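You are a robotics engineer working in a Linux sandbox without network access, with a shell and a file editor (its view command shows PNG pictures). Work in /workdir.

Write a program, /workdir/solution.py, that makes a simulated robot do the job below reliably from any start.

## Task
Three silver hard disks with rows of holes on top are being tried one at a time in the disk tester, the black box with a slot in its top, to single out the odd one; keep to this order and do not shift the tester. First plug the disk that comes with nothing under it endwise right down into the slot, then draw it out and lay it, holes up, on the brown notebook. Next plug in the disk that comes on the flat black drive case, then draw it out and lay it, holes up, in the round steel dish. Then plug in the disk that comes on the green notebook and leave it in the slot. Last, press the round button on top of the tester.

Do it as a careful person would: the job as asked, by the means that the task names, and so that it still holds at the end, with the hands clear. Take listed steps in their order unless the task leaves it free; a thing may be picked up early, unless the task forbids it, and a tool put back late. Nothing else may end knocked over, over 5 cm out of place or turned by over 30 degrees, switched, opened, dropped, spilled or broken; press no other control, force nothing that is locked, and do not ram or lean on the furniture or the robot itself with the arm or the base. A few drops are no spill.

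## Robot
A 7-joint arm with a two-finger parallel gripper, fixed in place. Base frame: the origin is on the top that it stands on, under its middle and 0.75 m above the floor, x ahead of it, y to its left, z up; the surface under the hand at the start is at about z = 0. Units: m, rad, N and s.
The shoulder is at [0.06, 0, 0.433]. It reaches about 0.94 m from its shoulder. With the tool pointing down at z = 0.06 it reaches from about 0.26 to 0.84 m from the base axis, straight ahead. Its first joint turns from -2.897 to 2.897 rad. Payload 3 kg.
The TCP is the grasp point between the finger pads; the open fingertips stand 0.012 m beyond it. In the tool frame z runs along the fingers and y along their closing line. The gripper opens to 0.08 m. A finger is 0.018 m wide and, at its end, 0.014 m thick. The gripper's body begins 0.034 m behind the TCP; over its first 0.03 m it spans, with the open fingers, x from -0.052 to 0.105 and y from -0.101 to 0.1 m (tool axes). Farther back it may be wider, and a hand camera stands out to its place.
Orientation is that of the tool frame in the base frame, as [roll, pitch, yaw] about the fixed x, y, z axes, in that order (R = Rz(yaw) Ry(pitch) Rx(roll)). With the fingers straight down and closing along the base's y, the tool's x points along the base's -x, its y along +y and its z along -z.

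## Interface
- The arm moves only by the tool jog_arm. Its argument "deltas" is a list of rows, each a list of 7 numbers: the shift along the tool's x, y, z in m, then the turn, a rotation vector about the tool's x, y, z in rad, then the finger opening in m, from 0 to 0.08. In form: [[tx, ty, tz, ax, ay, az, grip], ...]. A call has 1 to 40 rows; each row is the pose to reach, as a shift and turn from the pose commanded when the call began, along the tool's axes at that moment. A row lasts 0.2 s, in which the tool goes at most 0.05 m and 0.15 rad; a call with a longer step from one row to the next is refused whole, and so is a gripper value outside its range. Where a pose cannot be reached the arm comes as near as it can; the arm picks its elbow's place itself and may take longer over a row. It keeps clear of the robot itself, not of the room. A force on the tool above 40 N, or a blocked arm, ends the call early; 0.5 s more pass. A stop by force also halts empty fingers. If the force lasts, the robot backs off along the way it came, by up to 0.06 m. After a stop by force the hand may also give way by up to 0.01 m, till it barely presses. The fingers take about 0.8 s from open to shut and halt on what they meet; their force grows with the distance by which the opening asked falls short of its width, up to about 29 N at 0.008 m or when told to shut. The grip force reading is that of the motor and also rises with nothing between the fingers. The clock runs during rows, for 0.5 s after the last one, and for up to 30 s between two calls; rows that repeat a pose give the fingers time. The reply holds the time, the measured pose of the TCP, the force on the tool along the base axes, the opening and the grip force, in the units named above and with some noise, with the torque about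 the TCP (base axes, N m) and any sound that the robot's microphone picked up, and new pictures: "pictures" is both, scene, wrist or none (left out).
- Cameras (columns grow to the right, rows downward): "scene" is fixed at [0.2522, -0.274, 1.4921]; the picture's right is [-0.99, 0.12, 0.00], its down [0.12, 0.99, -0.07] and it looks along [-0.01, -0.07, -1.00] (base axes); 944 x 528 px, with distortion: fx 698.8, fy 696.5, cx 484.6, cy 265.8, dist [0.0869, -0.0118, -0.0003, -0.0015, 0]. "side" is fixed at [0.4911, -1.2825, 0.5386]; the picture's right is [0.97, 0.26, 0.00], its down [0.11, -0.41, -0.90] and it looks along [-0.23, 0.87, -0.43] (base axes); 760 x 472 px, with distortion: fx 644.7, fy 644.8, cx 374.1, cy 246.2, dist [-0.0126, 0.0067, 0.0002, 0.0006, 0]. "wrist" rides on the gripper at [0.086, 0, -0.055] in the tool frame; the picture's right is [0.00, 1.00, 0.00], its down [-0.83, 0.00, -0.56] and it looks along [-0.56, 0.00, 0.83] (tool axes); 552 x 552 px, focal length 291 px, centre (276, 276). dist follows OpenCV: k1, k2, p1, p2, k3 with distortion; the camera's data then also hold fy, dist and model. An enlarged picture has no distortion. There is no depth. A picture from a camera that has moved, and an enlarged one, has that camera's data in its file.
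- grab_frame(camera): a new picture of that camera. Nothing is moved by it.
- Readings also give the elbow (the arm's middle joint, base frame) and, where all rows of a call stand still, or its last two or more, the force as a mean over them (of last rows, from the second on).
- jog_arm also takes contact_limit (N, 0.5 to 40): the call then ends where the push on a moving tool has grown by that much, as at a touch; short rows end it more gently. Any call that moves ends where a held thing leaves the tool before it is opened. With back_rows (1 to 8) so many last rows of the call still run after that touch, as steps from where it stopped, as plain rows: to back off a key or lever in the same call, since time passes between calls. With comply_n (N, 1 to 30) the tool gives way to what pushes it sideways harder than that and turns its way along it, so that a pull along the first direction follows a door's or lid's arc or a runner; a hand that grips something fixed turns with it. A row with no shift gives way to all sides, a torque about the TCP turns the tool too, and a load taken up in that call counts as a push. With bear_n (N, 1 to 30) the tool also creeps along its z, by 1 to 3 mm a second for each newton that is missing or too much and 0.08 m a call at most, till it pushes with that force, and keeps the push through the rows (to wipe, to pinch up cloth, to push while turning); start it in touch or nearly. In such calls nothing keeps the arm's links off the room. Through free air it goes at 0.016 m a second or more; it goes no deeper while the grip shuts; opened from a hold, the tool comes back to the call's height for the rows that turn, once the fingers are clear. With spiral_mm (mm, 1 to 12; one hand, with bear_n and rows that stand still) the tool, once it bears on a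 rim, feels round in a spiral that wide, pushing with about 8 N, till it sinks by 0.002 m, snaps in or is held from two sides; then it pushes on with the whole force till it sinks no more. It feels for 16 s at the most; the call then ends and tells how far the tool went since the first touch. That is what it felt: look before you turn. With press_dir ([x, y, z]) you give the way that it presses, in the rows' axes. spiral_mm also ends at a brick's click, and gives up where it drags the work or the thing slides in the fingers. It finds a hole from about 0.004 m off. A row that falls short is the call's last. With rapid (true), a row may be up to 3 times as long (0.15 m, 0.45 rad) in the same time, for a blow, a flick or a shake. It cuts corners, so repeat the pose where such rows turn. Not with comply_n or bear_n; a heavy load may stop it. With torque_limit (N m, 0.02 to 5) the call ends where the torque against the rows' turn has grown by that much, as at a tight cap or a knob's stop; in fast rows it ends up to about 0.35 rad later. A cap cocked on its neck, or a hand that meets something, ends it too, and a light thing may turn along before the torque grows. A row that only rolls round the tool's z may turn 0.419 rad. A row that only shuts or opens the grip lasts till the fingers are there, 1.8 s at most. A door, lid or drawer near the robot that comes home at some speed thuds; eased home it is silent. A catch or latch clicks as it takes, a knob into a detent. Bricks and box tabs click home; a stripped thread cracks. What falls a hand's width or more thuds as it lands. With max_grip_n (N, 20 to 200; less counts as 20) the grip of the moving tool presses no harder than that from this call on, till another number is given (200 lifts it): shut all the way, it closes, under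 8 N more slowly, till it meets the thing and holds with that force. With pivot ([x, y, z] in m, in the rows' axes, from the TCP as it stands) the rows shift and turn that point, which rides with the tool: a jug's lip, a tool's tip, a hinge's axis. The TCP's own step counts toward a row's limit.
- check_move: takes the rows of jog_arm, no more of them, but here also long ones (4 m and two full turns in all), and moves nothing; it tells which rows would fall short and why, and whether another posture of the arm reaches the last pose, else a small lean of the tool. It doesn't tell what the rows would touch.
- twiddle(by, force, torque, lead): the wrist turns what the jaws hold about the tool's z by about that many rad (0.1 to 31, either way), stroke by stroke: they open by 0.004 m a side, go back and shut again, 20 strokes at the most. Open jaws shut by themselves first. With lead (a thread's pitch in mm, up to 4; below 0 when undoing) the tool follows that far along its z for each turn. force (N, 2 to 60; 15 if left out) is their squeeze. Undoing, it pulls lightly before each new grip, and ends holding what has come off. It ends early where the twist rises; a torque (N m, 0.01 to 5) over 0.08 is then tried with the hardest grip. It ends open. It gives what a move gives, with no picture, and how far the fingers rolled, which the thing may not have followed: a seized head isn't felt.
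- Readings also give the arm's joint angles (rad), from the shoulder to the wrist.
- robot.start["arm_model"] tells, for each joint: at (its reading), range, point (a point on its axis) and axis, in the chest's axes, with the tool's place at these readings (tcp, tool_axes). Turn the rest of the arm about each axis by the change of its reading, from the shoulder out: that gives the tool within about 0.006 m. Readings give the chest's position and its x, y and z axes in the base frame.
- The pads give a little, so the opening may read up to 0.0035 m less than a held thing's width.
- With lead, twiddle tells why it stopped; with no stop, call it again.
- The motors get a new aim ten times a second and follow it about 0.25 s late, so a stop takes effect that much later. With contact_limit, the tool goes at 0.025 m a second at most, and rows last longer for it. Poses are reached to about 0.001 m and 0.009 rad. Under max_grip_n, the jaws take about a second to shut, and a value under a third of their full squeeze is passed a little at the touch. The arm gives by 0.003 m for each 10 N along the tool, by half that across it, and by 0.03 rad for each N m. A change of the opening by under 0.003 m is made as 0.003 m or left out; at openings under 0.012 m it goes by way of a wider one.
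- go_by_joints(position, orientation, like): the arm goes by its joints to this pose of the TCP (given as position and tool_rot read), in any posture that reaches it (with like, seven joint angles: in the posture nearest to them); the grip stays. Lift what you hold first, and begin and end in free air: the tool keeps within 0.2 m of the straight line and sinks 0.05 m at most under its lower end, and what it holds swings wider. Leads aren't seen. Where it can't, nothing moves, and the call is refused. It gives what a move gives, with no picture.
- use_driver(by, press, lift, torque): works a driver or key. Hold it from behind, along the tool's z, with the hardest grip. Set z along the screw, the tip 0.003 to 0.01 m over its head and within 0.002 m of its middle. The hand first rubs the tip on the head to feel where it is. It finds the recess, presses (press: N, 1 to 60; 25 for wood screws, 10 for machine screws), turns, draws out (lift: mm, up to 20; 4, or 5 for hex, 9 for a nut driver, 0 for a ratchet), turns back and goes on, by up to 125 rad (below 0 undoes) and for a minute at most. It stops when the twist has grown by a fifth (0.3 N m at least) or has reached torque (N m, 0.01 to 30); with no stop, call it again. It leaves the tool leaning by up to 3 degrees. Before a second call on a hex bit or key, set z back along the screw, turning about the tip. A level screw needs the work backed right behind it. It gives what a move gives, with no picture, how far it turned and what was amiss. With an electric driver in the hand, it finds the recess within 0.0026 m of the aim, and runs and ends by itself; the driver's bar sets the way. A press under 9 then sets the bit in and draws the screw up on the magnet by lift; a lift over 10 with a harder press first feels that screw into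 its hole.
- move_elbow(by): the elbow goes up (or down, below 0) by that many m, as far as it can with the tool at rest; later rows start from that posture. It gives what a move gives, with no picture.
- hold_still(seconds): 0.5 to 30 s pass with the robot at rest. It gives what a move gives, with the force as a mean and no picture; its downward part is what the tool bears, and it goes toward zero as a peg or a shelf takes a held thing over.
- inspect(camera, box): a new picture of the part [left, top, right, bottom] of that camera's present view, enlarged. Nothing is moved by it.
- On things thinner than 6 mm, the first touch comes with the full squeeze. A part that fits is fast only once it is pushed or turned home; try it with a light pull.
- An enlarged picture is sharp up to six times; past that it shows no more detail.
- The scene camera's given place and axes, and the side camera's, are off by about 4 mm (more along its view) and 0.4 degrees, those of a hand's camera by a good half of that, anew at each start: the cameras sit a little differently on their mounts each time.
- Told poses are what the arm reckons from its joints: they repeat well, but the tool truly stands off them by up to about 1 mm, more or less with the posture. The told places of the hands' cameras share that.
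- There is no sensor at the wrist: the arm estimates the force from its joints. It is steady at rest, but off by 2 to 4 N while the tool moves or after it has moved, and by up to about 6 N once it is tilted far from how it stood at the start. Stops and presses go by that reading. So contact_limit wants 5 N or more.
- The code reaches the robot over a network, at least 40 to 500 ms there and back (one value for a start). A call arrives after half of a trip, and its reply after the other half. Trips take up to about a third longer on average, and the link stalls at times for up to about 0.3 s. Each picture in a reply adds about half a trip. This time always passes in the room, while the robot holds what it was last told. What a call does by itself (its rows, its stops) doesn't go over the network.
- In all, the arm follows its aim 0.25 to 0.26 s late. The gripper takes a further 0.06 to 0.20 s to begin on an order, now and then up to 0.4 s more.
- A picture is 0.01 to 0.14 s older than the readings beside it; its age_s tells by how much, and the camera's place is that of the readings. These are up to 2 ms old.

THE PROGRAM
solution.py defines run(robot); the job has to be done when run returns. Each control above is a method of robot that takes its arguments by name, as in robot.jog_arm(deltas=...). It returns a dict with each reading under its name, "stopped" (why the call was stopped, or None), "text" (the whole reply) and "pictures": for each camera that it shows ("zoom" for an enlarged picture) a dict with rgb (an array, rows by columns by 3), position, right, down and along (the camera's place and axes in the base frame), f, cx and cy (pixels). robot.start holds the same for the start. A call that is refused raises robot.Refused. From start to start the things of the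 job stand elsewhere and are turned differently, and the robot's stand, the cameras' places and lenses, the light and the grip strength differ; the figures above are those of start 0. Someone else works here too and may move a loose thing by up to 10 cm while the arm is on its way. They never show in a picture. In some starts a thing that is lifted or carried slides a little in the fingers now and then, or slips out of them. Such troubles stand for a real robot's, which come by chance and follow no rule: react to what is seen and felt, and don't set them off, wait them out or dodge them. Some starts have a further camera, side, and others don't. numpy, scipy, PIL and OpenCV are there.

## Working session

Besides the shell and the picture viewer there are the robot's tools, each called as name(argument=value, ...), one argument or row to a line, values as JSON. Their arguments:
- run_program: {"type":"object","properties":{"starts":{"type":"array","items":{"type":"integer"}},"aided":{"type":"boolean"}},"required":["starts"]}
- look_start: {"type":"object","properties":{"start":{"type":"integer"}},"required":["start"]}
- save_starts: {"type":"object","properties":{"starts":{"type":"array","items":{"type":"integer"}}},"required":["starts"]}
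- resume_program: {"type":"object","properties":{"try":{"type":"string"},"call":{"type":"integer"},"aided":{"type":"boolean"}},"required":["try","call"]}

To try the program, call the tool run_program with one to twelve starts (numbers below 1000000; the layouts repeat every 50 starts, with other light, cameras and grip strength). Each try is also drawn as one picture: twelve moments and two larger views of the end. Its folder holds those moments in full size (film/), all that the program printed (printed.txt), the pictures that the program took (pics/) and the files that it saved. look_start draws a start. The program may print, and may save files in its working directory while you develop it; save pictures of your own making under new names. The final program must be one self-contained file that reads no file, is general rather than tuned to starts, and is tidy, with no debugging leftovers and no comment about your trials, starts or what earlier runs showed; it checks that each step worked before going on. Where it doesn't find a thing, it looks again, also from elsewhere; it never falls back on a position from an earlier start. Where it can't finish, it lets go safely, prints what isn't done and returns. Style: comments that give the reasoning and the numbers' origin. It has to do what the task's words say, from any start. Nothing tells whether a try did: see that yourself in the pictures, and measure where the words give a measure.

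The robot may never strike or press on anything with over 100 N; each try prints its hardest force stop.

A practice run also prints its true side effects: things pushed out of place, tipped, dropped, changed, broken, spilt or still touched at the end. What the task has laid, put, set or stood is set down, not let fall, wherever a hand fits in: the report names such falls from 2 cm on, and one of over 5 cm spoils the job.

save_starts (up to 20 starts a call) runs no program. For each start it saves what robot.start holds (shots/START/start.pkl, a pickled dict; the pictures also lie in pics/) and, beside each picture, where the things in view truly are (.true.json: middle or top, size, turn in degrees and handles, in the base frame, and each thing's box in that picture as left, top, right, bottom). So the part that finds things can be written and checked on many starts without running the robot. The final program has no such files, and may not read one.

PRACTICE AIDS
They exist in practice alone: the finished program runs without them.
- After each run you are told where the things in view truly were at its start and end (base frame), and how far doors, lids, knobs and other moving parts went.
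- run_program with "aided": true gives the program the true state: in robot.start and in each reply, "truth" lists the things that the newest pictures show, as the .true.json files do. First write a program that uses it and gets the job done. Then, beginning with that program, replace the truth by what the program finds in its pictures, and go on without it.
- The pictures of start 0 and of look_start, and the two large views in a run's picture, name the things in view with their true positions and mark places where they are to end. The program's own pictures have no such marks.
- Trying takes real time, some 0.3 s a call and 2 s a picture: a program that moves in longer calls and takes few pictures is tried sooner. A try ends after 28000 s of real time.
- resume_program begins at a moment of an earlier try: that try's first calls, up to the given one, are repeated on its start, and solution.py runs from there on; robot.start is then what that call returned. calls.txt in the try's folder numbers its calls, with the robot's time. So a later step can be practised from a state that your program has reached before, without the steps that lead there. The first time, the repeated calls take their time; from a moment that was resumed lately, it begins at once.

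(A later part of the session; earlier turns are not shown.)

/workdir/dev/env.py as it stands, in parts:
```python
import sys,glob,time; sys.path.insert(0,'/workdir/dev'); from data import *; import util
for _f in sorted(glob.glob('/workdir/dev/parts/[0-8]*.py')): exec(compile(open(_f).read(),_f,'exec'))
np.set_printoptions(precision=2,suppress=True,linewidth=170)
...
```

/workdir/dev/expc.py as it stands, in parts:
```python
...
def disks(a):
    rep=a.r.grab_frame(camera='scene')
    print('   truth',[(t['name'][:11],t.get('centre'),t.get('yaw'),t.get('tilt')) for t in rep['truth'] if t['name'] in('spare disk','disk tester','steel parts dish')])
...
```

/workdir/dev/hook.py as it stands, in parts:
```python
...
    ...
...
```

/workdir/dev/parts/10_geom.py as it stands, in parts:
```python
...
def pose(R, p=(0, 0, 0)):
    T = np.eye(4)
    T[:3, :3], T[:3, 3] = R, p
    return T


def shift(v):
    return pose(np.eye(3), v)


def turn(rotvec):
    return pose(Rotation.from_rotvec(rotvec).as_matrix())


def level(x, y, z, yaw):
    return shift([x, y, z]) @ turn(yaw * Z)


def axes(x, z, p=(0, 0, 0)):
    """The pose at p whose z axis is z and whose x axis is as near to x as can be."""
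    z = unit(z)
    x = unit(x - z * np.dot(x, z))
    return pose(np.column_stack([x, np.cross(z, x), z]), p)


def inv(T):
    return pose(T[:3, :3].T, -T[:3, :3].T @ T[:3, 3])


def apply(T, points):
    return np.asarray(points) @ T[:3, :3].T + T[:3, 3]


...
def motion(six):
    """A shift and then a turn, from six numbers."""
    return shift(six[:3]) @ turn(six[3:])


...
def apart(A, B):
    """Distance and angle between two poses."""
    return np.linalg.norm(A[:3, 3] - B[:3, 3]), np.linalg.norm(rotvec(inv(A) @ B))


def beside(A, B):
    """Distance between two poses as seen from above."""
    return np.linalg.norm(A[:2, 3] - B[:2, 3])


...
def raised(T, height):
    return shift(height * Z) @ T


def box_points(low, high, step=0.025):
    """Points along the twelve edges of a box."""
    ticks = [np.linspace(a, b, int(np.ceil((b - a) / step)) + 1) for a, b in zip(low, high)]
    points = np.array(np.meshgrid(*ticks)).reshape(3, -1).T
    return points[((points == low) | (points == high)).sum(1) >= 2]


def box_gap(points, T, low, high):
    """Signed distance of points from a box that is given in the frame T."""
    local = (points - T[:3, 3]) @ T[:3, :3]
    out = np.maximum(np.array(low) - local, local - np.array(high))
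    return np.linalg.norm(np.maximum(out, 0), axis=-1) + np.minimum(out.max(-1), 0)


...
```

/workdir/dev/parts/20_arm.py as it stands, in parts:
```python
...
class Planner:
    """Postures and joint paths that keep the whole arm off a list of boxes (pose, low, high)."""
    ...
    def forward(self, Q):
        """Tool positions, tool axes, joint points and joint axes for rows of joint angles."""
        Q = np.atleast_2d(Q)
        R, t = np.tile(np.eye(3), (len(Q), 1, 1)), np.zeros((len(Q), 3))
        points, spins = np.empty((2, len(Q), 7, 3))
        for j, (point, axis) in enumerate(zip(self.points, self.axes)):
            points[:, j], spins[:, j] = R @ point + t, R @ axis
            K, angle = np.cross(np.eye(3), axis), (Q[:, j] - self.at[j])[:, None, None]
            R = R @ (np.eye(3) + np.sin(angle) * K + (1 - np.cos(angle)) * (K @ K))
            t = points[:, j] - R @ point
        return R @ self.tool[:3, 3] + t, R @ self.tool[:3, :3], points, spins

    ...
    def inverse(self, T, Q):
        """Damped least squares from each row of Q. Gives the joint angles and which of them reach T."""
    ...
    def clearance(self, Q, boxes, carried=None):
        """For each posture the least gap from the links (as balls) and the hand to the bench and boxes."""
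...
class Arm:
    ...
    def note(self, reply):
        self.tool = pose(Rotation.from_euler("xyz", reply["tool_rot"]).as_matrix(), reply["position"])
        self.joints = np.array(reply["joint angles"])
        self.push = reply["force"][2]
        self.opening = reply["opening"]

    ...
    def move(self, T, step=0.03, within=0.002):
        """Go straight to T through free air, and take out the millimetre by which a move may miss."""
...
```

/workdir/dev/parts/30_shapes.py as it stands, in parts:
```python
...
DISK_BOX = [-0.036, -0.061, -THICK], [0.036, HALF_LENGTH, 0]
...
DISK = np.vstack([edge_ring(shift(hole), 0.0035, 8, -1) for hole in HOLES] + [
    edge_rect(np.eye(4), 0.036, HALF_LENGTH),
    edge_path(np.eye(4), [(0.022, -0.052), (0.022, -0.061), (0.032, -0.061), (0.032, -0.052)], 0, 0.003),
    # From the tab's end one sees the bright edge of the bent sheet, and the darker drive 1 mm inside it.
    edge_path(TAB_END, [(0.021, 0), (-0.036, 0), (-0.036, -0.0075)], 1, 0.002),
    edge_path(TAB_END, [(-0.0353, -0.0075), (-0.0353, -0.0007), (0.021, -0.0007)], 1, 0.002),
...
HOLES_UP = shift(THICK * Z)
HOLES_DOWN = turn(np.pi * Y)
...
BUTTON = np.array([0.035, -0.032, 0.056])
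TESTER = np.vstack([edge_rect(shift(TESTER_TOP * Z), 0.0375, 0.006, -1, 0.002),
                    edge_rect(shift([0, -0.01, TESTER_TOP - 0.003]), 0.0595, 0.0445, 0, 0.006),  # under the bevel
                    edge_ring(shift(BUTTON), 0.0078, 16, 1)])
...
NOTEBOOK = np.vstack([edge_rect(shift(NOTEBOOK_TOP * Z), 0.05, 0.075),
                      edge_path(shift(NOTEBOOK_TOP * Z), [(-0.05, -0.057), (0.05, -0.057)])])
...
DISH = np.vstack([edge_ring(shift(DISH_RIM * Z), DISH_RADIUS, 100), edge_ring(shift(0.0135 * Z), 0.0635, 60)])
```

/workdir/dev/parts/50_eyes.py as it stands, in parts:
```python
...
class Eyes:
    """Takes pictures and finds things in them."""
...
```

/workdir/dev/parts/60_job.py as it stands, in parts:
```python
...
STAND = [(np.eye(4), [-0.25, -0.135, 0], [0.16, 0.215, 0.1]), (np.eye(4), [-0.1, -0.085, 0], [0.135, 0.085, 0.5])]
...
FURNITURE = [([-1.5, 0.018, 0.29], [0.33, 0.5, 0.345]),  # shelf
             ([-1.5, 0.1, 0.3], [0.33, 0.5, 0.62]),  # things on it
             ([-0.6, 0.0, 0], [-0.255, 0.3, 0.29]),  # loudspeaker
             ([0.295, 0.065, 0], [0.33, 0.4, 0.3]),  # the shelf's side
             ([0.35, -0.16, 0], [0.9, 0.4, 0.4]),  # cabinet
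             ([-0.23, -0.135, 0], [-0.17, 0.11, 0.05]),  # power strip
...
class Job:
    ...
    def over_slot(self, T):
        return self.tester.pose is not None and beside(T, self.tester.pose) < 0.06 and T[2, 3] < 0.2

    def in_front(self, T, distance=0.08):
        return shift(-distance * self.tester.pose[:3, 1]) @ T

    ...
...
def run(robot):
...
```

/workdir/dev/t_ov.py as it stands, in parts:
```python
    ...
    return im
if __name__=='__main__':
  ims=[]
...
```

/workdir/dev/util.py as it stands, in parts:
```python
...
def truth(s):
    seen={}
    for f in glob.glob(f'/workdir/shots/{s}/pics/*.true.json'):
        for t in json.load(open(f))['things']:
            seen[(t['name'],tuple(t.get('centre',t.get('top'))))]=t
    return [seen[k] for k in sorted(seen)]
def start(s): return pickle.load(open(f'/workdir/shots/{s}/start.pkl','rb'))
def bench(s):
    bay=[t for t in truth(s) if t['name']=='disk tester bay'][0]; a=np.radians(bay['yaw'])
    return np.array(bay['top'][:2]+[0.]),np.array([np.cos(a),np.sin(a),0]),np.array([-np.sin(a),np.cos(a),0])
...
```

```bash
        they may. Tells how far it was from where it was thought to be."""
        guesses = [thing.pose]
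        if isinstance(thing, Disk) and thing.lost and self.over_slot(thing.pose):
            guesses.append(self.tester.pose @ SEATED)
        floor = self.floor(thing.pose) if isinstance(thing, Disk) else -1.0
        found = [view.track(thing.outline, T, thing.spread, floor) for T in guesses]
        if max(score for score, _ in found) < thing.least + 0.15:
            places = self.eyes.search(thing, view, "wrist", thing.pose[:3, 3], 0.14, self.twins(thing))
            found += [place[:2] for place in places]
        score, T = max(found, key=lambda place: place[0])
        thing.lost = score < thing.least
        if thing.lost:
            raise Trouble(f"{thing.name} is not where it was")
        before, thing.pose = thing.pose, thing.settled(T)
        distance, angle = apart(before, thing.pose)
        return distance + 0.05 * angle

    def survey(self):
        """Find the things with the fixed cameras, and tell the disks apart by what they lie on."""
        if self.bench is None:
            self.find(self.tester)
            self.bench = self.tester.pose
        if self.disks[0].pose is None:
            sample = Disk("a row of three disks")
            sample.rests, sample.spread, sample.least = [raised(HOLES_UP, 0.008)], (0.005, 0.005, 0.012, 0.01, 0.01, 0.08), 0.7
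            found = self.look_round(sample, 3)
            rim = edge_rect(shift(-THICK * Z), 0.044, 0.062)[:, :3]

            def greenness(place):
                _, T, view = place
                red, green, blue = view.colour(apply(T, rim))
                return green - (red + blue) / 2

            # The greenest surround is the notebook's. The drive case, 16 mm thick, brings its disk nearer.
            on_notebook = found.pop(np.argmax([greenness(place) for place in found]))
            found = sorted(found, key=lambda place: place[1][2, 3]) + [on_notebook]
            for disk, (_, T, _), support in zip(self.disks, found, (0.0, 0.016, 0.007)):
                disk.pose = disk.home = level(*T[:2, 3], support, yaw_of(T)) @ HOLES_UP
                disk.lost = False
            self.spots.append(self.disks[0].home @ inv(HOLES_UP))
        for thing in (self.notebook, self.dish):
            if thing.lost:
                self.find(thing)

    def calibrate(self):
        """The hand camera's told place is off by some millimetres, and the open fingers have only 4 mm
        to spare at each side of a disk. So look at the first disk from several sides."""
        disk, sightings = self.disks[0], []
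        for yaw, tip in np.radians([(0, 0), (45, 0), (45, 35), (-45, 35), (-45, 0), (90, 20), (-90, 20), (180, 20)]):
            T = disk.pose @ turn(yaw * Z) @ turn(-tip * X) @ raised(FLAT_GRIP, 0.08)
            if len(sightings) < 5 and np.isfinite(self.plan([T])[0]):
                self.travel([T])
                view = self.look()
                if self.sight(disk, view) > 0.015:
                    sightings = []
                sightings.append((view, view.fit(DISK, disk.pose, disk.spread)[1]))
        if len(sightings) < 3:
            raise Trouble("too few views of the first disk")
        self.eyes.calibrate(sightings)

    # ------------------------------------------------------------ taking and setting down

    def clear_of(self, points, boxes):
        """Whether points keep out of boxes, but for the 2 mm by which these may be off."""
        return all(box_gap(points, *box).min() > -0.002 for box in boxes)

    def approach(self, goal):
        """Tool poses from which a disk is looked at and then taken at goal."""
        return [raised(goal, OVER_SLOT if self.over_slot(goal) else 0.07), goal]

    def choose_grip(self, disk, wanted):
        """The wanted grip if there is room for it, else one from which the disk can be stood up, else any."""
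        usual = [END_GRIP] if self.over_slot(disk.pose) and lean(disk.pose, UPRIGHT) < 0.3 else [wanted, FLAT_GRIP, BACK_GRIP]
        # The fingers may go into what the disk itself is in.
        boxes = [box for box in self.room() + self.loose(disk) if box_gap(disk.pose[:3, 3], *box) > 0]
        best = np.inf, None
        for rank, option in enumerate(usual + ODD_GRIPS):
            goal = disk.pose @ option
            from_above = goal[2, 2] < -0.4
            if from_above and not any(option is other for other in self.blocked):
                cost = self.plan(self.approach(goal), disk)[0] + 10 * (not self.clear_of(apply(goal, FINGERS), boxes))
                if rank < len(usual) and cost < 7:
                    return option
                best = min(best, (cost, option), key=lambda pair: pair[0])
        if best[1] is None:
            self.blocked = []
            raise Trouble(f"there is no room to take {disk.name}")
        return best[1]

    def pick(self, disk, wanted):
        for _ in range(4):
            chosen = self.choose_grip(disk, wanted)
            poses = self.approach(disk.pose @ chosen)
            if not (self.over_slot(self.arm.tool) and apart(self.arm.tool, poses[1])[0] < 0.01):
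                self.travel(poses, disk)
                if self.sight(disk, self.look()) > 0.02:
                    continue
                self.arm.move(raised(disk.pose @ chosen, 0.03))
            if self.sight(disk, self.look()) < 0.006:
                break
        else:
            raise Trouble(f"{disk.name} does not stay put")
        goal = disk.pose @ chosen
        if self.arm.tool[2, 3] > goal[2, 3] + 0.02:
            self.arm.move(raised(goal, 0.025), within=0.001)
            if self.arm.lower(goal[2, 3], TOUCH + 2, 0.005, 0.003):
                if self.arm.tool[2, 3] > goal[2, 3] + 0.003:
                    self.blocked.append(chosen)
                    raise Trouble(f"something is in the way of the fingers at {disk.name}")
                self.arm.lift(0.001)
        self.arm.fingers(SHUT)
        if not 0.066 < self.arm.opening < 0.075:
            raise Trouble(f"the fingers did not close on {disk.name}")
        self.arm.holding, self.blocked = True, []
        self.held, self.in_hand = disk, inv(self.arm.tool) @ disk.pose
        self.in_hand[1, 3] = 0  # the fingers have centred it
        if not disk.taken:
            disk.taken, disk.home = True, disk.pose
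            self.spots.append(level(*(disk.pose[:3, 3] - THICK * Z), 0))
        self.rise()
        self.look()

    def release(self):
        self.held = None
        self.arm.fingers(OPEN)

    def set_down(self, goal):
        """From above goal, lower the held disk until it is borne there, and let go once it sits straight."""
        for _ in range(4):
            self.look()
            aim = goal @ inv(self.in_hand)
            self.arm.move(raised(aim, 0.01), 0.015, within=0.001)
            borne = self.arm.lower(aim[2, 3] - 0.008, TOUCH, slack=0.011)
            self.look()
            # A standing disk topples at 0.1 rad.
            if lean(self.held.pose, goal) < (0.03 if lean(goal, UPRIGHT) < 0.1 else 0.06):
                if not borne or abs(self.held.pose[2, 3] - goal[2, 3]) > 0.006:
                    raise Trouble(f"{self.held.name} is not borne where it should be")
                self.held.pose = self.held.settled(self.held.pose)
                return self.release()
            self.arm.lift(0.015)
        raise Trouble(f"{self.held.name} keeps turning in the fingers")

    def put_aside(self, wanted):
        """Stand the held disk on a free spot, ready for the wanted grip. If the present grip does not
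        allow that, lay it there, ready for a grip that does."""
        boxes, options = self.room() + self.loose(), []
        for rest, following in ((UPRIGHT, wanted), (HOLES_UP, FLAT_GRIP), (HOLES_DOWN, BACK_GRIP)):
            for spot in sorted(self.spots, key=lambda spot: spot[2, 3]):
                for goal in (spot @ turn(yaw * Z) @ rest for yaw in YAWS):
                    aim = goal @ inv(self.in_hand)
                    if aim[2, 2] < -0.3 and self.clear_of(apply(raised(goal, 0.002), box_points(*DISK_BOX)), boxes):
                        cost, joints = self.plan([raised(aim, 0.065), aim])
                        if joints is not None:
                            options.append((cost + self.plan(self.approach(goal @ following), now=joints)[0], goal))
                cost, goal = min(options, key=lambda option: option[0], default=(np.inf, None))
                if cost < 6:
                    break
            if np.isfinite(cost):
                aim = goal @ inv(self.in_hand)
                self.travel([raised(aim, 0.065), aim])
                return self.set_down(goal)
        raise Trouble(f"there is no room to put {self.held.name} aside")

    def obtain(self, disk, wanted):
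        """Get a disk into the wanted grip, however it lies now."""
        for _ in range(4):
            self.pick(disk, wanted)
            distance, angle = apart(inv(self.in_hand), wanted)
            if distance < 0.01 and angle < 0.2:
                return
            self.put_aside(wanted)
        raise Trouble(f"{disk.name} does not come into the right grip")

    def press(self, point, force, degrees, height):
        """Press straight down on a point with the shut fingertips, coming from height above it. The tool
        leans toward the front by degrees, which keeps the hand off the shelf and off a plugged disk."""
        sin, cos, back = np.sin(np.radians(degrees)), np.cos(np.radians(degrees)), self.tester.pose[:3, 1]
        aim = axes(back, sin * back - cos * Z, point) @ shift([0.009, 0, -0.012])  # the fingertips' lowest edge
        self.withdraw()
        self.arm.fingers(SHUT)
        self.travel([raised(aim, height), aim], *self.disks)
        self.arm.move(raised(aim, 0.006), within=0.001)
        free, self.arm.clicked = self.arm.push, False
        if not self.arm.lower(aim[2, 3] - 0.008, TOUCH, 0.0015, 0.011):
            raise Trouble("the fingertips met nothing")
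        if not self.arm.clicked:
            self.arm.bear(force, free)
        self.arm.move(raised(aim, height))
        self.arm.move(self.in_front(self.arm.tool))
        self.arm.fingers(OPEN)

    # ------------------------------------------------------------ the steps

    def insert(self):
        """Push the held disk down into the slot and let go. The slot leaves 1 mm to spare, so disk and
        slot are measured in one picture, in which the camera's errors cancel."""
        def aim():
            return self.tester.pose @ SEATED @ inv(self.in_hand)

        for _ in range(3):
            self.travel([self.in_front(raised(aim(), OVER_SLOT + 0.01)), raised(aim(), OVER_SLOT), aim()], self.tester)
            if self.sight(self.tester, self.look()) < 0.025:
                break
        for nudge in (0.0, 0.0005, -0.0005, 0.0):
            self.arm.move(self.in_front(raised(aim(), OVER_SLOT), 0.02))  # from here the disk does not hide the slot
            self.sight(self.tester, self.look())
            self.arm.move(self.in_front(raised(aim(), OVER_SLOT - 0.005), nudge), 0.01, within=0.0003)
            free = self.arm.push
            self.arm.lower(aim()[2, 3] - 0.002, TOUCH + 3, 0.003, 0.01)
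            # It meets its connector 4 mm short of home, and goes in at about 15 N.
            if self.arm.tool[2, 3] < aim()[2, 3] + 0.008:
                self.arm.bear(20, free)
                self.look()
                return self.release()
            self.arm.move(raised(self.arm.tool, aim()[2, 3] + OVER_SLOT - self.arm.tool[2, 3]), 0.005)
            self.look()
        raise Trouble(f"{self.held.name} does not go into the slot")

    def proud(self, disk):
        """How far a disk in the slot is seen to stand above its seat."""
        self.sight(disk, self.look())
        if beside(disk.pose, self.tester.pose @ SEATED) > 0.01 or lean(disk.pose, UPRIGHT) > 0.1:
            raise Trouble(f"{disk.name} is not in the slot")
        return disk.pose[2, 3] - (self.tester.pose @ SEATED)[2, 3]

    def plug(self, disk):
        self.obtain(disk, END_GRIP)
        self.insert()
        if self.proud(disk) > 0.0018:
            # A weak grip slips before the connector gives, so push on the disk's end.
            self.press(apply(disk.pose, [0, -HALF_LENGTH, -THICK / 2]), 25, 28, 0.01)
            self.travel(self.approach(disk.pose @ END_GRIP), disk)
            self.arm.move(disk.pose @ END_GRIP, 0.01)
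            if self.proud(disk) > 0.0028:
                raise Trouble(f"{disk.name} does not go right down")

    def lies_on(self, disk, target):
        """Whether a disk is seen to lie, holes up, on the notebook or in the dish."""
        if beside(disk.pose, target.pose) > 0.05 or lean(disk.pose, HOLES_UP) > 0.6:
            return False
        options = [level(*disk.pose[:3, 3] + 0.085 * Z, yaw) @ FLAT_GRIP for yaw in yaw_of(disk.pose) + YAWS]
        self.travel([min(options, key=lambda T: self.plan([T])[0])])
        view = self.look()
        self.sight(disk, view)
        view.hide(disk.pose, DISK_BOX)
        self.sight(target, view)
        height = disk.pose[2, 3] - THICK - target.seat
        return beside(disk.pose, target.pose) < target.leeway and lean(disk.pose, HOLES_UP) < 0.2 and abs(height) < 0.008

    def place_on(self, target):
        """The handiest pose for the held disk in the middle of the target; along the notebook if it can be."""
        def cost(goal):
            aim = goal @ inv(self.in_hand)
            askew = abs(goal[:3, 0] @ target.pose[:3, 1]) if target is self.notebook else 0
            return self.plan([raised(aim, 0.06), aim])[0] + askew

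        # With its tab, the disk's middle lies 3 mm behind that of its face.
        return min((target.pose @ level(0, 0, target.seat, yaw) @ shift(0.003 * Y) @ HOLES_UP for yaw in YAWS), key=cost)

    def lay(self, disk, target):
        if self.lies_on(disk, target):
            return
        self.obtain(disk, FLAT_GRIP)
        for _ in range(3):
            # From right above, the disk hides the target, so it is looked at from one side first.
            goal = self.place_on(target)
            asides = [goal @ shift([side * 0.11, back, 0.1]) @ inv(self.in_hand) for side in (1, -1) for back in (-0.03, -0.07)]
            self.travel([min(asides, key=lambda T: self.plan([T])[0])])
            if self.sight(target, self.look()) > 0.03:
                continue
            goal = self.place_on(target)
            aim = goal @ inv(self.in_hand)
            self.travel([raised(aim, 0.06), aim])
            self.arm.move(raised(aim, 0.035))
            # The dish is wide enough to show round the disk, and must not be met by its rim.
            if target is self.notebook or self.sight(target, self.look()) < 0.01:
                self.set_down(shift([*(target.pose[:2, 3] - apply(goal, -0.003 * Y)[:2]), 0]) @ goal)
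                break
        if self.held or not self.lies_on(disk, target):
            raise Trouble(f"{disk.name} does not lie right on {target.name}")

    def push_button(self):
        disk = self.disks[2]
        self.travel([self.in_front(raised(self.tester.pose @ SEATED @ END_GRIP, OVER_SLOT + 0.01), 0.1)])
        view = self.look()
        view.hide(disk.pose, (DISK_BOX[0], [0.036, SLOT_FLOOR + HALF_LENGTH - TESTER_TOP, 0]))
        self.sight(self.tester, view)
        self.press(apply(self.tester.pose, BUTTON), 22, 35, 0.03)
        if not self.arm.clicked:
            raise Trouble("the button did not click")

    # ------------------------------------------------------------ when something goes wrong

    def free_hand(self):
        """End with open, empty fingers; a held disk is set down first."""
        if self.held and not self.arm.holding:
            self.held.pose, self.held.lost, self.held = self.arm.tool @ self.in_hand, True, None
        if self.held:
            try:
                self.put_aside(END_GRIP if apart(inv(self.in_hand), END_GRIP)[1] < 0.5 else FLAT_GRIP)
            except Dropped:
                return self.free_hand()
            except Trouble:
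                self.arm.holding = False
                self.arm.lower(0.0, TOUCH + 2, 0.004)
                self.held.pose, self.held.lost, self.held = self.arm.tool @ self.in_hand, True, None
        self.arm.fingers(OPEN)
        self.rise()

    def recover(self):
        self.free_hand()
        for thing in self.things:
            if thing.lost and thing.pose is not None:
                try:
                    self.sight(thing, self.look())
                except Trouble:
                    self.find(thing)

    def persist(self, step, *things):
        """Try a step until it works, looking again after each failure. Tells whether it worked."""
        for attempt in range(7):
            try:
                if attempt:
                    self.recover()
                step(*things)
                return True
            except Trouble as trouble:
                print(f"Trouble: {trouble}.")
        return False

    def stand_clear(self):
        self.free_hand()
        self.withdraw()


def run(robot):
    job = Job(robot)
    first, second, third = job.disks
    steps = [("find the things", job.survey),
             ("check the hand camera", job.calibrate),
             ("plug in the first disk", job.plug, first),
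             ("lay it on the brown notebook", job.lay, first, job.notebook),
             ("plug in the second disk", job.plug, second),
             ("lay it in the dish", job.lay, second, job.dish),
             ("plug in the third disk", job.plug, third),
             ("see that the first disk is still on the notebook", job.lay, first, job.notebook),
             ("see that the second disk is still in the dish", job.lay, second, job.dish),
             ("press the button", job.push_button)]
    while steps and job.persist(*steps[0][1:]):
        steps.pop(0)
    try:
        job.stand_clear()
    except Trouble as trouble:
        print(f"The hand could not be drawn back: {trouble}.")
    print("Not done: " + "; ".join(step[0] for step in steps) + "." if steps else "The job is done.")
EOF
python3 - <<'EOF'
s=open('/workdir/dev/parts/50_eyes.py').read()
s=s.replace("    home = None  # where it lay when it was first taken\n","    home, taken = None, False  # where it came, and whether it has been taken from there\n")
open('/workdir/dev/parts/50_eyes.py','w').write(s)
EOF
cat > dev/hook.py <<'EOF'


# ======== development hook
import time, pickle, traceback
np.set_printoptions(precision=1, suppress=True, linewidth=200)
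_L = open('log.txt', 'w'); _S = dict(n=0, t=0, truth=None, depth=0, pic=0)
def _log(*a):
    print(f"[{_S['n']:3d} {_S['t']:5.0f}]", ' ' * _S['depth'], *a, file=_L, flush=True)
_NAMES = {'Disk': 'spare disk', 'Tester': 'disk tester bay', 'Notebook': 'brown notebook', 'Dish': 'steel parts dish'}
def _err(thing, T):
    ts = [t for t in _S['truth'] or [] if t['name'] == _NAMES[type(thing).__name__]]
    if not ts: return ''
    c = apply(T, {'Disk': [0, -0.005, -0.005], 'Tester': [0, 0, 0.055], 'Notebook': [0, 0, 0.004], 'Dish': [0, 0, 0.021]}[type(thing).__name__])
    t = min(ts, key=lambda t: np.linalg.norm(t.get('centre', t.get('top')) - c)); e = (c - t.get('centre', t.get('top'))) * 1000
    return f"err {e}" + (f" tilt {np.degrees(np.arccos(np.clip(T[2,2],-1,1))):.1f}/{t['tilt']}" if 'tilt' in t and isinstance(thing, Disk) else '') + (' <<<' if np.abs(e).max() > 4 else '')
_call = Arm.call
def _c(self, control, **k):
    _S['n'] += 1
    inner = self.robot
    class P:
        Refused = inner.Refused
        def __getattr__(s, name):
            def f(**kk):
                r = getattr(inner, name)(**kk); _S['t'] = r.get('t', 0)
                if r.get('pictures'): _S['pic'] += 1
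                if r.get('truth') and r.get('pictures'): _S['truth'] = r['truth']
                h = [l for l in r['text'].splitlines() if l.startswith('heard')]
                if h or (r.get('stopped') and 'as much as was asked' not in r['stopped']): _log('>>', name, r.get('stopped'), h)
                if name == 'go_by_joints' and self.holding and _S.get('job') and _S['job'].bench is not None: _S.setdefault('way', []).append(apply(inv(_S['job'].bench), r['position']))
                return r
            return f
    self.robot = P()
    try: return _call(self, control, **k)
    finally: self.robot = inner
Arm.call = _c
def _wrap(cls, name, after=None, quiet=False):
    f = getattr(cls, name)
    def g(self, *a, **k):
        if not quiet: _log(name, *[x.name for x in a if isinstance(x, Thing)]); _S['depth'] += 1
        try:
            r = f(self, *a, **k)
            if after: after(self, r, *a, **k)
            return r
        except Trouble as e:
            if not getattr(e, 'told', 0): e.told = 1; _log('TROUBLE in', name, ':', e, 'pic', _S['pic'], 'scores', np.round(_S.get('sc', [])[-4:], 2).tolist())
            raise
        finally:
            if not quiet: _S['depth'] -= 1
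    setattr(cls, name, g)
def _b(j, T): return (apply(inv(j.bench), T[:3, 3]) if j.bench is not None else T[:3, 3]) * 1000
_wrap(View, 'track', lambda v, r, *a, **k: _S.setdefault('sc', []).append(r[0]), True)
def _sc():
    s = _S.get('sc', []); _S['sc'] = []; return f'{s[0]:.2f}' + (f' max {max(s):.2f} n{len(s)}' if len(s) > 1 else '') if s else ''
def _look(j, v):
    if j.held:
        g = min((FLAT_GRIP, END_GRIP, BACK_GRIP), key=lambda g: apart(g, inv(j.in_hand))[1]); e = twist(j.in_hand @ g)
        _log('look pic', _S['pic'], _sc(), 'in hand', e[:3] * 1000, np.degrees(e[3:]), _err(j.held, j.held.pose))
_wrap(Job, 'look', _look, True)
_wrap(Job, 'sight', lambda j, r, t, v: _log('sight', t.name, 'pic', _S['pic'], _sc(), f'moved {r*1000:.1f}', 'at', _b(j, t.pose), _err(t, t.pose)), True)
_wrap(Eyes, 'search', lambda e, r, t, v, cam, *a, **k: _log('search', t.name, cam, 'pic', _S['pic'], np.round(_S.get('sc', []), 2).tolist()[-12:], '->', [(round(float(s), 2), (T[:3, 3] * 1000).round().tolist(), _err(t, T)) for s, T, _ in r]), True)
_wrap(Eyes, 'calibrate', lambda e, r, s: _log('mount', len(s), twist(e.mount)[:3] * 1000, np.round(np.degrees(twist(e.mount)[3:]), 2).tolist()), True)
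_wrap(Arm, 'lower', lambda a, r, h, *x, **k: _log('lower', r, f'left {(a.tool[2,3]-h)*1000:.1f} F {a.push}'), True)
_wrap(Arm, 'bear', lambda a, r, f, free: _log('bear', f'z {a.tool[2,3]*1000:.1f} F {a.push} free {free} click {a.clicked}'), True)
def _tr(j, r, poses, *b):
    w = np.array(_S.pop('way', [[0, 0, 0]])) * 1000
    _log('travel', _b(j, j.arm.tool), 'q', j.arm.joints, f'gap {j.planner.clearance(j.arm.joints, j.room())[0]*1000:.0f}', f'carry Ymin {w[:,1].min():.0f} Xmax {w[:,0].max():.0f} zmax {w[:,2].max():.0f}' if j.held else '')
_wrap(Job, 'travel', _tr, True)
_wrap(Job, 'proud', lambda j, r, d: _log(f'proud {r*1000:.1f}'), True)
_wrap(Job, 'choose_grip', lambda j, r, *a: _log('grip', [i for i, g in enumerate([FLAT_GRIP, END_GRIP, BACK_GRIP] + ODD_GRIPS) if g is r]), True)
for _n in 'survey calibrate plug lay pick put_aside set_down insert press push_button recover find park'.split(): _wrap(Job, _n)
_wrap(Job, 'lies_on', lambda j, r, d, t: _log('lies_on', r, f'{beside(d.pose,t.pose)*1000:.1f} z {(d.pose[2,3]-THICK-t.seat)*1000:.1f} lean {np.degrees(lean(d.pose,HOLES_UP)):.1f}'), True)
_init = Job.__init__
def _i(self, robot):
    _init(self, robot); _S['job'] = self
Job.__init__ = _i
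EOF
cat > dev/build.sh <<'EOF'
#!/bin/bash
# build.sh [extra files...]
cd /workdir; cat dev/parts/[0-8]*.py "$@" > solution.py; python3 -m py_compile solution.py && wc -l solution.py
EOF
chmod +x dev/build.sh; dev/build.sh dev/hook.py; python3 -m pyflakes solution.py 2>&1 | head
```

```text
1330 solution.py
python3.13: No module named pyflakes
```

run_program(
  starts=[0],
  aided=true,
)

```text
start 0: the program crashed; ended at 0 s after 1 calls; force stops 0; side effects: none; picture: runs/018_start0/film.png
truly, at the start (base frame, m): spare disk middle [0.045, -0.3, 0.005], turned 0.0 degrees; disk tester bay top [0.53, -0.4, 0.02], turned -90.0 degrees; brown notebook middle [0.196, -0.181, 0.004], turned 32.0 degrees; spare disk middle [0.045, -0.45, 0.021], turned 0.0 degrees; steel parts dish middle [0.569, -0.628, 0.021], turned 39.0 degrees; spare disk middle [0.045, -0.62, 0.012], turned 0.0 degrees; test button middle [0.498, -0.435, 0.055], slid to -0.0 (shut 0.0, open 0.002); laptop battery middle [0.22, -0.55, 0.009], turned -85.0 degrees; brown notebook cover middle [0.196, -0.181, 0.008], turned to -0.0 degrees (shut 0.0, open 180.0); external drive middle [0.05, -0.45, 0.008], turned -90.0 degrees; disk tester middle [0.52, -0.4, 0.028], turned -90.0 degrees; sponge middle [0.67, -0.44, 0.339]; usb stick middle [0.62, -0.16, 0.328], turned -30.0 degrees; black power adapter middle [0.517, -0.2, 0.039], turned -90.0 degrees; paint brush middle [0.67, -0.3, 0.331], turned -4.0 degrees
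truly, at the end (base frame, m): spare disk middle [0.045, -0.3, 0.005], turned 0.0 degrees; disk tester bay top [0.53, -0.4, 0.02], turned -90.0 degrees; brown notebook middle [0.196, -0.181, 0.004], turned 32.0 degrees; spare disk middle [0.045, -0.45, 0.021], turned 0.0 degrees; steel parts dish middle [0.569, -0.628, 0.021], turned 39.0 degrees; spare disk middle [0.045, -0.62, 0.012], turned 0.0 degrees; test button middle [0.498, -0.435, 0.055], slid to -0.0 (shut 0.0, open 0.002); laptop battery middle [0.22, -0.55, 0.009], turned -85.0 degrees; brown notebook cover middle [0.196, -0.181, 0.008], turned to -0.0 degrees (shut 0.0, open 180.0); external drive middle [0.05, -0.45, 0.008], turned -90.0 degrees; disk tester middle [0.52, -0.4, 0.028], turned -90.0 degrees; sponge middle [0.67, -0.44, 0.339]; usb stick middle [0.62, -0.16, 0.328], turned -30.0 degrees; black power adapter middle [0.517, -0.2, 0.039], turned -90.0 degrees; paint brush middle [0.67, -0.3, 0.331], turned -4.0 degrees
truly, parts that move: test button slides from 0 (shut) to 2 (open) mm: -0 at the start, -0 to -0 on the way, -0 at the end; brown notebook cover turns from 0 (shut) to 180 (open) degrees: -0 at the start, -0 to -0 on the way, -0 at the end
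Traceback (most recent call last):
  File "solution.py", line 1249, in run
    while steps and job.persist(*steps[0][1:]):
                    ~~~~~~~~~~~^^^^^^^^^^^^^^^
  File "solution.py", line 1225, in persist
    step(*things)
    ~~~~^^^^^^^^^
  File "solution.py", line 1296, in g
    r = f(self, *a, **k)
  File "solution.py", line 920, in survey
    self.find(self.tester)
    ~~~~~~~~~^^^^^^^^^^^^^
  File "solution.py", line 1296, in g
    r = f(self, *a, **k)
  File "solution.py", line 874, in find
    _, T, _ = self.look_round(thing)[0]
              ~~~~~~~~~~~~~~~^^^^^^^
  File "solution.py", line 857, in look_round
    view = self.eyes.view(camera)
  File "solution.py", line 650, in view
    picture = self.arm.call("grab_frame", camera=camera)["pictures"][camera]
              ~~~~~~~~~~~~~^^^^^^^^^^^^^^^^^^^^^^^^^^^^^
  File "solution.py", line 1288, in _c
    try: return _call(self, control, **k)
                ~~~~~^^^^^^^^^^^^^^^^^^^^
  File "solution.py", line 259, in call
    self.note(reply)
    ~~~~~~~~~^^^^^^^
  File "solution.py", line 248, in note
    self.tool = pose(Rotation.from_euler("xyz", reply["tool_rot"]).as_matrix(), reply["position"])
                                                ~~~~~^^^^^^^^^^^^
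KeyError: 'tool_rot'
```

```bash
cd /workdir; python3 - <<'EOF'
s=open('dev/parts/20_arm.py').read()
s=s.replace('''        self.note(reply)
        self.clicked''','''        if "position" not in reply:  # a picture comes without readings
            return reply
        self.note(reply)
        self.clicked''')
open('dev/parts/20_arm.py','w').write(s)
s=open('dev/hook.py').read()
s=s.replace("_S['t'] = r.get('t', 0)","_S['t'] = r.get('t') or _S['t']")
open('dev/hook.py','w').write(s)
EOF
dev/build.sh dev/hook.py; wc -l dev/parts/*
```

```text
1332 solution.py
  107 dev/parts/10_geom.py
  226 dev/parts/20_arm.py
   67 dev/parts/30_shapes.py
  182 dev/parts/40_view.py
  132 dev/parts/50_eyes.py
  543 dev/parts/60_job.py
 1257 total
```

run_program(
  starts=[0],
  aided=true,
)

```text
start 0: the program crashed; ended at 6 s after 7 calls; force stops 0; side effects: none; picture: runs/019_start0/film.png
truly, at the start (base frame, m): spare disk middle [0.045, -0.3, 0.005], turned 0.0 degrees; disk tester bay top [0.53, -0.4, 0.02], turned -90.0 degrees; brown notebook middle [0.196, -0.181, 0.004], turned 32.0 degrees; spare disk middle [0.045, -0.45, 0.021], turned 0.0 degrees; steel parts dish middle [0.569, -0.628, 0.021], turned 39.0 degrees; spare disk middle [0.045, -0.62, 0.012], turned 0.0 degrees; test button middle [0.498, -0.435, 0.055], slid to -0.0 (shut 0.0, open 0.002); laptop battery middle [0.22, -0.55, 0.009], turned -85.0 degrees; brown notebook cover middle [0.196, -0.181, 0.008], turned to -0.0 degrees (shut 0.0, open 180.0); external drive middle [0.05, -0.45, 0.008], turned -90.0 degrees; disk tester middle [0.52, -0.4, 0.028], turned -90.0 degrees; sponge middle [0.67, -0.44, 0.339]; usb stick middle [0.62, -0.16, 0.328], turned -30.0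 degrees; black power adapter middle [0.517, -0.2, 0.039], turned -90.0 degrees; paint brush middle [0.67, -0.3, 0.331], turned -4.0 degrees
truly, at the end (base frame, m): spare disk middle [0.045, -0.3, 0.005], turned 0.0 degrees; disk tester bay top [0.53, -0.4, 0.02], turned -90.0 degrees; brown notebook middle [0.196, -0.181, 0.004], turned 32.0 degrees; spare disk middle [0.045, -0.45, 0.021], turned 0.0 degrees; steel parts dish middle [0.569, -0.628, 0.021], turned 39.0 degrees; spare disk middle [0.045, -0.62, 0.012], turned 0.0 degrees; test button middle [0.498, -0.435, 0.055], slid to -0.0 (shut 0.0, open 0.002); laptop battery middle [0.22, -0.55, 0.009], turned -85.0 degrees; brown notebook cover middle [0.196, -0.181, 0.008], turned to -0.0 degrees (shut 0.0, open 180.0); external drive middle [0.05, -0.45, 0.008], turned -90.0 degrees; disk tester middle [0.52, -0.4, 0.028], turned -90.0 degrees; sponge middle [0.67, -0.44, 0.339]; usb stick middle [0.62, -0.16, 0.328], turned -30.0 degrees; black power adapter middle [0.517, -0.2, 0.039], turned -90.0 degrees; paint brush middle [0.67, -0.3, 0.331], turned -4.0 degrees
truly, parts that move: test button slides from 0 (shut) to 2 (open) mm: -0 at the start, -0 to -0 on the way, -0 at the end; brown notebook cover turns from 0 (shut) to 180 (open) degrees: -0 at the start, -0 to -0 on the way, -0 at the end
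Traceback (most recent call last):
  File "solution.py", line 1251, in run
    while steps and job.persist(*steps[0][1:]):
                    ~~~~~~~~~~~^^^^^^^^^^^^^^^
  File "solution.py", line 1227, in persist
    step(*things)
    ~~~~^^^^^^^^^
  File "solution.py", line 1298, in g
    r = f(self, *a, **k)
  File "solution.py", line 944, in survey
    self.find(thing)
    ~~~~~~~~~^^^^^^^
  File "solution.py", line 1298, in g
    r = f(self, *a, **k)
  File "solution.py", line 876, in find
    _, T, _ = self.look_round(thing)[0]
              ~~~~~~~~~~~~~~~^^^^^^^
  File "solution.py", line 858, in look_round
    for camera in self.vantages(near):
                  ~~~~~~~~~~~~~^^^^^^
  File "solution.py", line 843, in vantages
    self.park(bearing)
    ~~~~~~~~~^^^^^^^^^
  File "solution.py", line 1298, in g
    r = f(self, *a, **k)
  File "solution.py", line 831, in park
    self.travel([turn((bearing - np.arctan2(self.drawn_in[1, 3], self.drawn_in[0, 3])) * Z) @ self.drawn_in])
    ~~~~~~~~~~~^^^^^^^^^^^^^^^^^^^^^^^^^^^^^^^^^^^^^^^^^^^^^^^^^^^^^^^^^^^^^^^^^^^^^^^^^^^^^^^^^^^^^^^^^^^^^^
  File "solution.py", line 1298, in g
    r = f(self, *a, **k)
  File "solution.py", line 822, in travel
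    way = [self.in_front(poses[0])] * self.over_slot(poses[0]) + poses
          ~~~~~~~~~~~~~~~~~~~~~~~~~~^~~~~~~~~~~~~~~~~~~~~~~~~~
TypeError: can't multiply sequence by non-int of type 'numpy.bool'
```

```bash
cd /workdir; python3 - <<'EOF'
s=open('dev/parts/60_job.py').read()
s=s.replace("way = [self.in_front(poses[0])] * self.over_slot(poses[0]) + poses","way = [self.in_front(poses[0])] + poses if self.over_slot(poses[0]) else poses")
open('dev/parts/60_job.py','w').write(s)
EOF
cat > dev/mock.py <<'EOF'
"""Kinematic stand-in for the robot with ideal perception: tests the job's logic and planning."""
import sys,os,glob; sys.path.insert(0,'/workdir/dev'); import util
os.makedirs('/tmp/mock',exist_ok=True); os.chdir('/tmp/mock')
for _f in sorted(glob.glob('/workdir/dev/parts/[0-8]*.py')): exec(compile(open(_f).read(),_f,'exec'))
CAM=axes(Y,[-0.56,0,0.83],[0.086,0,-0.055]); CORN=box_points([-.036,-.051,-.01],[.036,.051,0],1)
class World:
    class Refused(Exception): pass
    def __init__(s,n,seed=0,move=None,drop=None):
        s.rng=np.random.default_rng(seed); s.start=util.start(n); s.k=Planner(s.start); s.q=np.array(s.start['joint angles']); s.o=0.08; s.t=0; s.held=None; s.F=0; s.drop=drop; s.nheld=0
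        s.T=pose(Rotation.from_euler('xyz',s.start['tool_rot']).as_matrix(),s.start['position'])
        o,ex,ey=util.bench(n); s.B=axes(ex,Z,o); tr=util.truth(n); g=lambda nm:[t for t in tr if t['name']==nm]
        s.disks=[s.B@shift([x,-0.48,z]) for x,z in ((-.1,.01),(.05,.026),(.22,.017))]; s.tester=s.B.copy()
        s.nb=level(*g('brown notebook')[0]['centre'][:2],0,np.radians(g('brown notebook')[0]['yaw'])) if g('brown notebook') else s.B@level(-.19,-.33,0,1)
        s.dish=level(*g('steel parts dish')[0]['centre'][:2],0,0) if g('steel parts dish') else s.B@level(.2,0,0,0)
        s.sup=[D.copy() for D in s.disks]; s.mingap=1; s.move=move; s.events=[]
    def ground(s,p):
        P=shift(p)
        if beside(P,s.tester)<0.012: return 0.02
        if beside(P,s.dish)<0.03: return 0.022
        if beside(P,s.nb)<0.04: return 0.008
        for D in s.sup:
            if beside(P,D)<0.04: return D[2,3]-.01
        return 0
    def reply(s,stopped=None,text=''):
        s.t+=1.5
        return {'t':s.t,'position':s.T[:3,3].copy(),'tool_rot':Rotation.from_matrix(s.T[:3,:3]).as_euler('xyz'),'joint angles':s.q,'force':[0,0,s.F],'opening':s.o,'stopped':stopped,'text':text}
    def goto(s,T,like):
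        Q,ok=s.k.inverse(T,like)
        if not ok[0]: return False
        s.q=Q[0]; s.T=T; s.mingap=min(s.mingap,s.k.clearance(s.q,STAND+[(s.B,*b) for b in FURNITURE])[0])
        if s.held is not None: s.disks[s.held]=T@s.H
        return True
    def dropped(s):
        if s.held is None or s.drop is None: return False
        s.nheld+=1
        if s.nheld!=s.drop: return False
        while True:
            c=s.disks[s.held][:3,3]+s.rng.normal(0,0.04,3); P=shift(c); b=apply(inv(s.B),c)
            if all(beside(P,D)>.13 for i,D in enumerate(s.disks) if i!=s.held) and beside(P,s.tester)>.11 and beside(P,s.dish)>.13 and b[1]>-.6: break
            s.disks[s.held][:2,3]+=s.rng.normal(0,0.01,2)
        up=s.rng.random()<.5; s.disks[s.held]=level(*c[:2],s.ground(c),s.rng.uniform(0,6.28))@(HOLES_UP if up else HOLES_DOWN); s.events.append(f'drop{s.held} {b[:2].round(2)} up={up}'); s.held=None; s.o=0; return True
    def jog_arm(s,deltas,contact_limit=None):
        T0=s.T; g=deltas[-1][6]; text=''
        for row in deltas:
            T=T0@motion(np.array(row[:6])); dz=T[2,3]-s.T[2,3]; under=-1
            if s.held is not None: D=T@s.H; under=s.ground(D[:3,3])-apply(D,CORN)[:,2].min()
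            elif s.o<0.01:
                tip=apply(T,[-0.009,0,0.012])
                if np.linalg.norm((tip-apply(s.tester,BUTTON))[:2])<.008: under=0.056-tip[2]
            if under>0 and dz<-1e-5:
                s.goto(raised(T,under),s.q)
                if contact_limit: s.F=4; return s.reply('as much as was asked')
                s.F+=8; return s.reply(text='heard: click' if s.held is None and s.F>12 else '')
            if s.F>7 and 0<dz<.004: s.F-=8; return s.reply()
            if abs(dz)>1e-5: s.F=0
            if not s.goto(T,s.q): return s.reply('fell short')
        if g>0.07: s.held=None; s.o=0.08
        elif s.o>0.079:
            s.o=0
            for i,D in enumerate(s.disks):
                if box_gap(s.T[:3,3],D,*DISK_BOX)<0.012: s.held=i; s.H=inv(s.T)@D; s.o=0.0715
        return s.reply()
    def go_by_joints(s,position,orientation,like):
        q0=s.q
        if not s.goto(pose(Rotation.from_euler('xyz',orientation).as_matrix(),position),like): raise s.Refused('unreachable')
        if s.move and s.held is None or s.move in('nb','dish','tester'):
            P={'nb':s.nb,'dish':s.dish,'tester':s.tester,'d0':s.disks[0],'d1':s.disks[1],'d2':s.disks[2]}[s.move]
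            if beside(s.T,P)<0.15 and s.T[2,3]<.25:
                for _ in range(200):
                    a=s.rng.uniform(0,6.28); N=shift(s.rng.uniform(.05,.1)*np.array([np.cos(a),np.sin(a),0]))@P@turn(s.rng.normal(0,.2)*Z); b=apply(inv(s.B),N[:3,3])
                    if all(beside(N,O)>.14 for O in [s.nb,s.dish,s.tester,*s.disks] if O is not P) and -.58<b[1]<.04 and b[0]<.27 and np.hypot(*N[:2,3])>.27:
                        if s.move[0]=='d' and s.move!='dish': N[2,3]=0.01+s.ground(N[:3,3])
                        P[:]=N; s.events.append(f'move {s.move} {b[:2].round(2)}'); break
                s.move=None
        return s.reply('the held thing left the tool' if s.dropped() else None)
class Fake:
    def __init__(v,w,cam): v.w=w; v.cam=cam; v.camera=v.told=w.T@CAM
    def poses(v,o):
        Ps=v.w.disks if o is DISK else [v.w.tester if o is TESTER else v.w.nb if o is NOTEBOOK else v.w.dish]
        return [P.copy() for P in Ps if v.cam!='wrist' or (lambda c:max(abs(c[:2]))<.85*c[2])(apply(inv(v.camera),P[:3,3]))]
    def track(v,o,T,*a):
        for P in v.poses(o):
            if apart(P,T)[0]<.015 and (o is DISH or apart(P,T)[1]<.3): return 0.9,P
        return 0.2,T
    fit=track
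    def hide(v,*a): pass
    def colour(v,p): return np.array([0,50.*(beside(shift(p.mean(0)),v.w.sup[2])<.02),0])
Eyes.view=lambda e,camera='wrist':Fake(W,camera)
Eyes.search=lambda e,t,v,cam,mid,half,taken=(),count=1:[(0.9,P,v) for P in v.poses(t.outline) if np.abs(P[:2,3]-mid[:2]).max()<half and all(beside(P,O)>.04 for O in taken)][:count]
exec(open('/workdir/dev/hook.py').read())
import io,contextlib
def one(n,**k):
    global W
    W=World(n,**k); t0=time.time(); out=io.StringIO(); _log('=====',n,k); _S['n']=0
    with contextlib.redirect_stdout(out): run(W)
    print(n,k,W.events,f'calls {_S["n"]} gap {W.mingap*1000:.0f} {time.time()-t0:.0f}s',out.getvalue().replace('\n',' ').replace('Trouble: ','')[:330],flush=True)
if __name__=='__main__':
    mode=sys.argv[1]; _L=open(f'/tmp/mock/{mode}.txt','w')
    for n in range(int(sys.argv[2]),int(sys.argv[3])):
        r=np.random.default_rng(n)
        one(n%30,**({} if mode=='plain' else dict(seed=n,drop=int(r.integers(1,50))) if mode=='drop' else dict(seed=n,move=str(r.choice(['nb','dish','d0','d1','d2','tester'])))))
EOF
export OMP_NUM_THREADS=1 OPENBLAS_NUM_THREADS=1; timeout 500 python3 dev/mock.py plain 0 3 2>&1 | tail -20
```

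```text
0 {} [] calls 233 gap 9 20s The job is done. 
1 {} [] calls 220 gap 14 19s The job is done. 
2 {} [] calls 220 gap 18 20s The job is done. 
```

```bash
cd /workdir; dev/build.sh dev/hook.py; head -75 /tmp/mock/plain.txt | grep -v "look pic\|sight" | cut -c1-150
```

```text
1332 solution.py
[  0     0]  ===== 0 {}
[  0     0]  survey
[  0     0]   find the tester
[  0     0]    search the tester scene pic 0 [] -> [(0.9, [530.0, -400.0, 0.0], '')]
[  0     0]   search a row of three disks scene pic 0 [] -> [(0.9, [50.0, -300.0, 10.0], ''), (0.9, [50.0, -450.0, 26.0], ''), (0.9, [50.0, -620.0, 17
[  0     0]   find the brown notebook
[  0     0]    search the brown notebook scene pic 0 [] -> [(0.9, [196.0, -181.0, 0.0], '')]
[  0     0]   find the dish
[  0     0]    search the dish scene pic 0 [] -> [(0.9, [569.0, -628.0, 0.0], '')]
[  0     0]  calibrate
[  2     3]   travel [-100. -506.   96.] q [-1.8  0.4 -0.1  2.7  1.2  0.7  0.1] gap 64 
[  3     4]   travel [ -81.6 -498.4   96. ] q [-1.8  0.5  0.   2.5  0.5  0.8  0.1] gap 98 
[  7    10]   travel [-119.8 -460.2   95.4] q [-1.7  0.5  0.3  2.5  2.5 -0.2 -1.6] gap 67 
[ 11    16]   travel [ -80.2 -460.2   95.4] q [-0.4  0.6 -0.8  2.7  1.7  0.4  1.2] gap 102 
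[ 14    21]   travel [-118.4 -498.4   96. ] q [-1.8  0.4  0.   2.8  2.1  0.7 -0.1] gap 40 
[ 14    21]   mount 5 [0. 0. 0.] [0.0, 0.0, 0.0]
[ 14    21]  plug the first disk
[ 14    21]   pick the first disk
[ 14    21]    grip [0]
[ 16    24]    travel [-100. -506.   86.] q [-1.8  0.4 -0.   2.7  1.2  0.7  0.1] gap 63 
[ 19    28]    lower False left 0.0 F 0
[ 21    32]   put_aside
[ 26    39]    travel [-100. -491.  142.] q [-2.   0.3 -0.   2.7  1.1  1.  -3. ] gap 78 carry Ymin -559 Xmax -96 zmax 143
[ 26    39]    set_down
[ 28    42]     lower True left 8.0 F 4
[ 29    44]   pick the first disk
[ 29    44]    grip [1]
[ 34    51]    travel [-100. -477.  150.] q [-1.5  0.1 -0.   2.8 -1.2  0.5 -0.3] gap 53 
[ 37    56]    lower False left -0.0 F 0
[ 39    58]   insert
[ 43    64]    travel [  0.  -83.4 155. ] q [-1.9  0.9  0.9  2.2 -1.2  0.2 -3.3] gap 49 carry Ymin -372 Xmax 111 zmax 230
[ 46    69]    lower True left 2.0 F 4
[ 52    78]    bear z 100.0 F 4 free 0 click False
[ 53    80]   proud 0.0
[ 53    80]  lay the first disk the brown notebook
[ 53    80]   lies_on False 403.3 z 53.0 lean 90.0
[ 53    80]   pick the first disk
[ 53    80]    grip [1]
[ 55    82]   put_aside
[ 61    92]    travel [-100. -477.  145.] q [-1.5  0.2  0.   2.8 -1.2  0.5 -0.3] gap 56 carry Ymin -477 Xmax 41 zmax 189
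[ 61    92]    set_down
[ 63    94]     lower True left 8.0 F 4
[ 64    96]   pick the first disk
[ 64    96]    grip [0]
[ 69   104]    travel [-100. -491.  147.] q [-2.   0.3  0.   2.7  1.   1.  -3. ] gap 81 
[ 72   108]    lower False left 0.0 F 0
[ 79   118]   travel [-115.8 -399.2  124. ] q [-1.3  0.3  0.   2.6 -0.2  0.8 -0.1] gap 126 carry Ymin -466 Xmax -42 zmax 166
```

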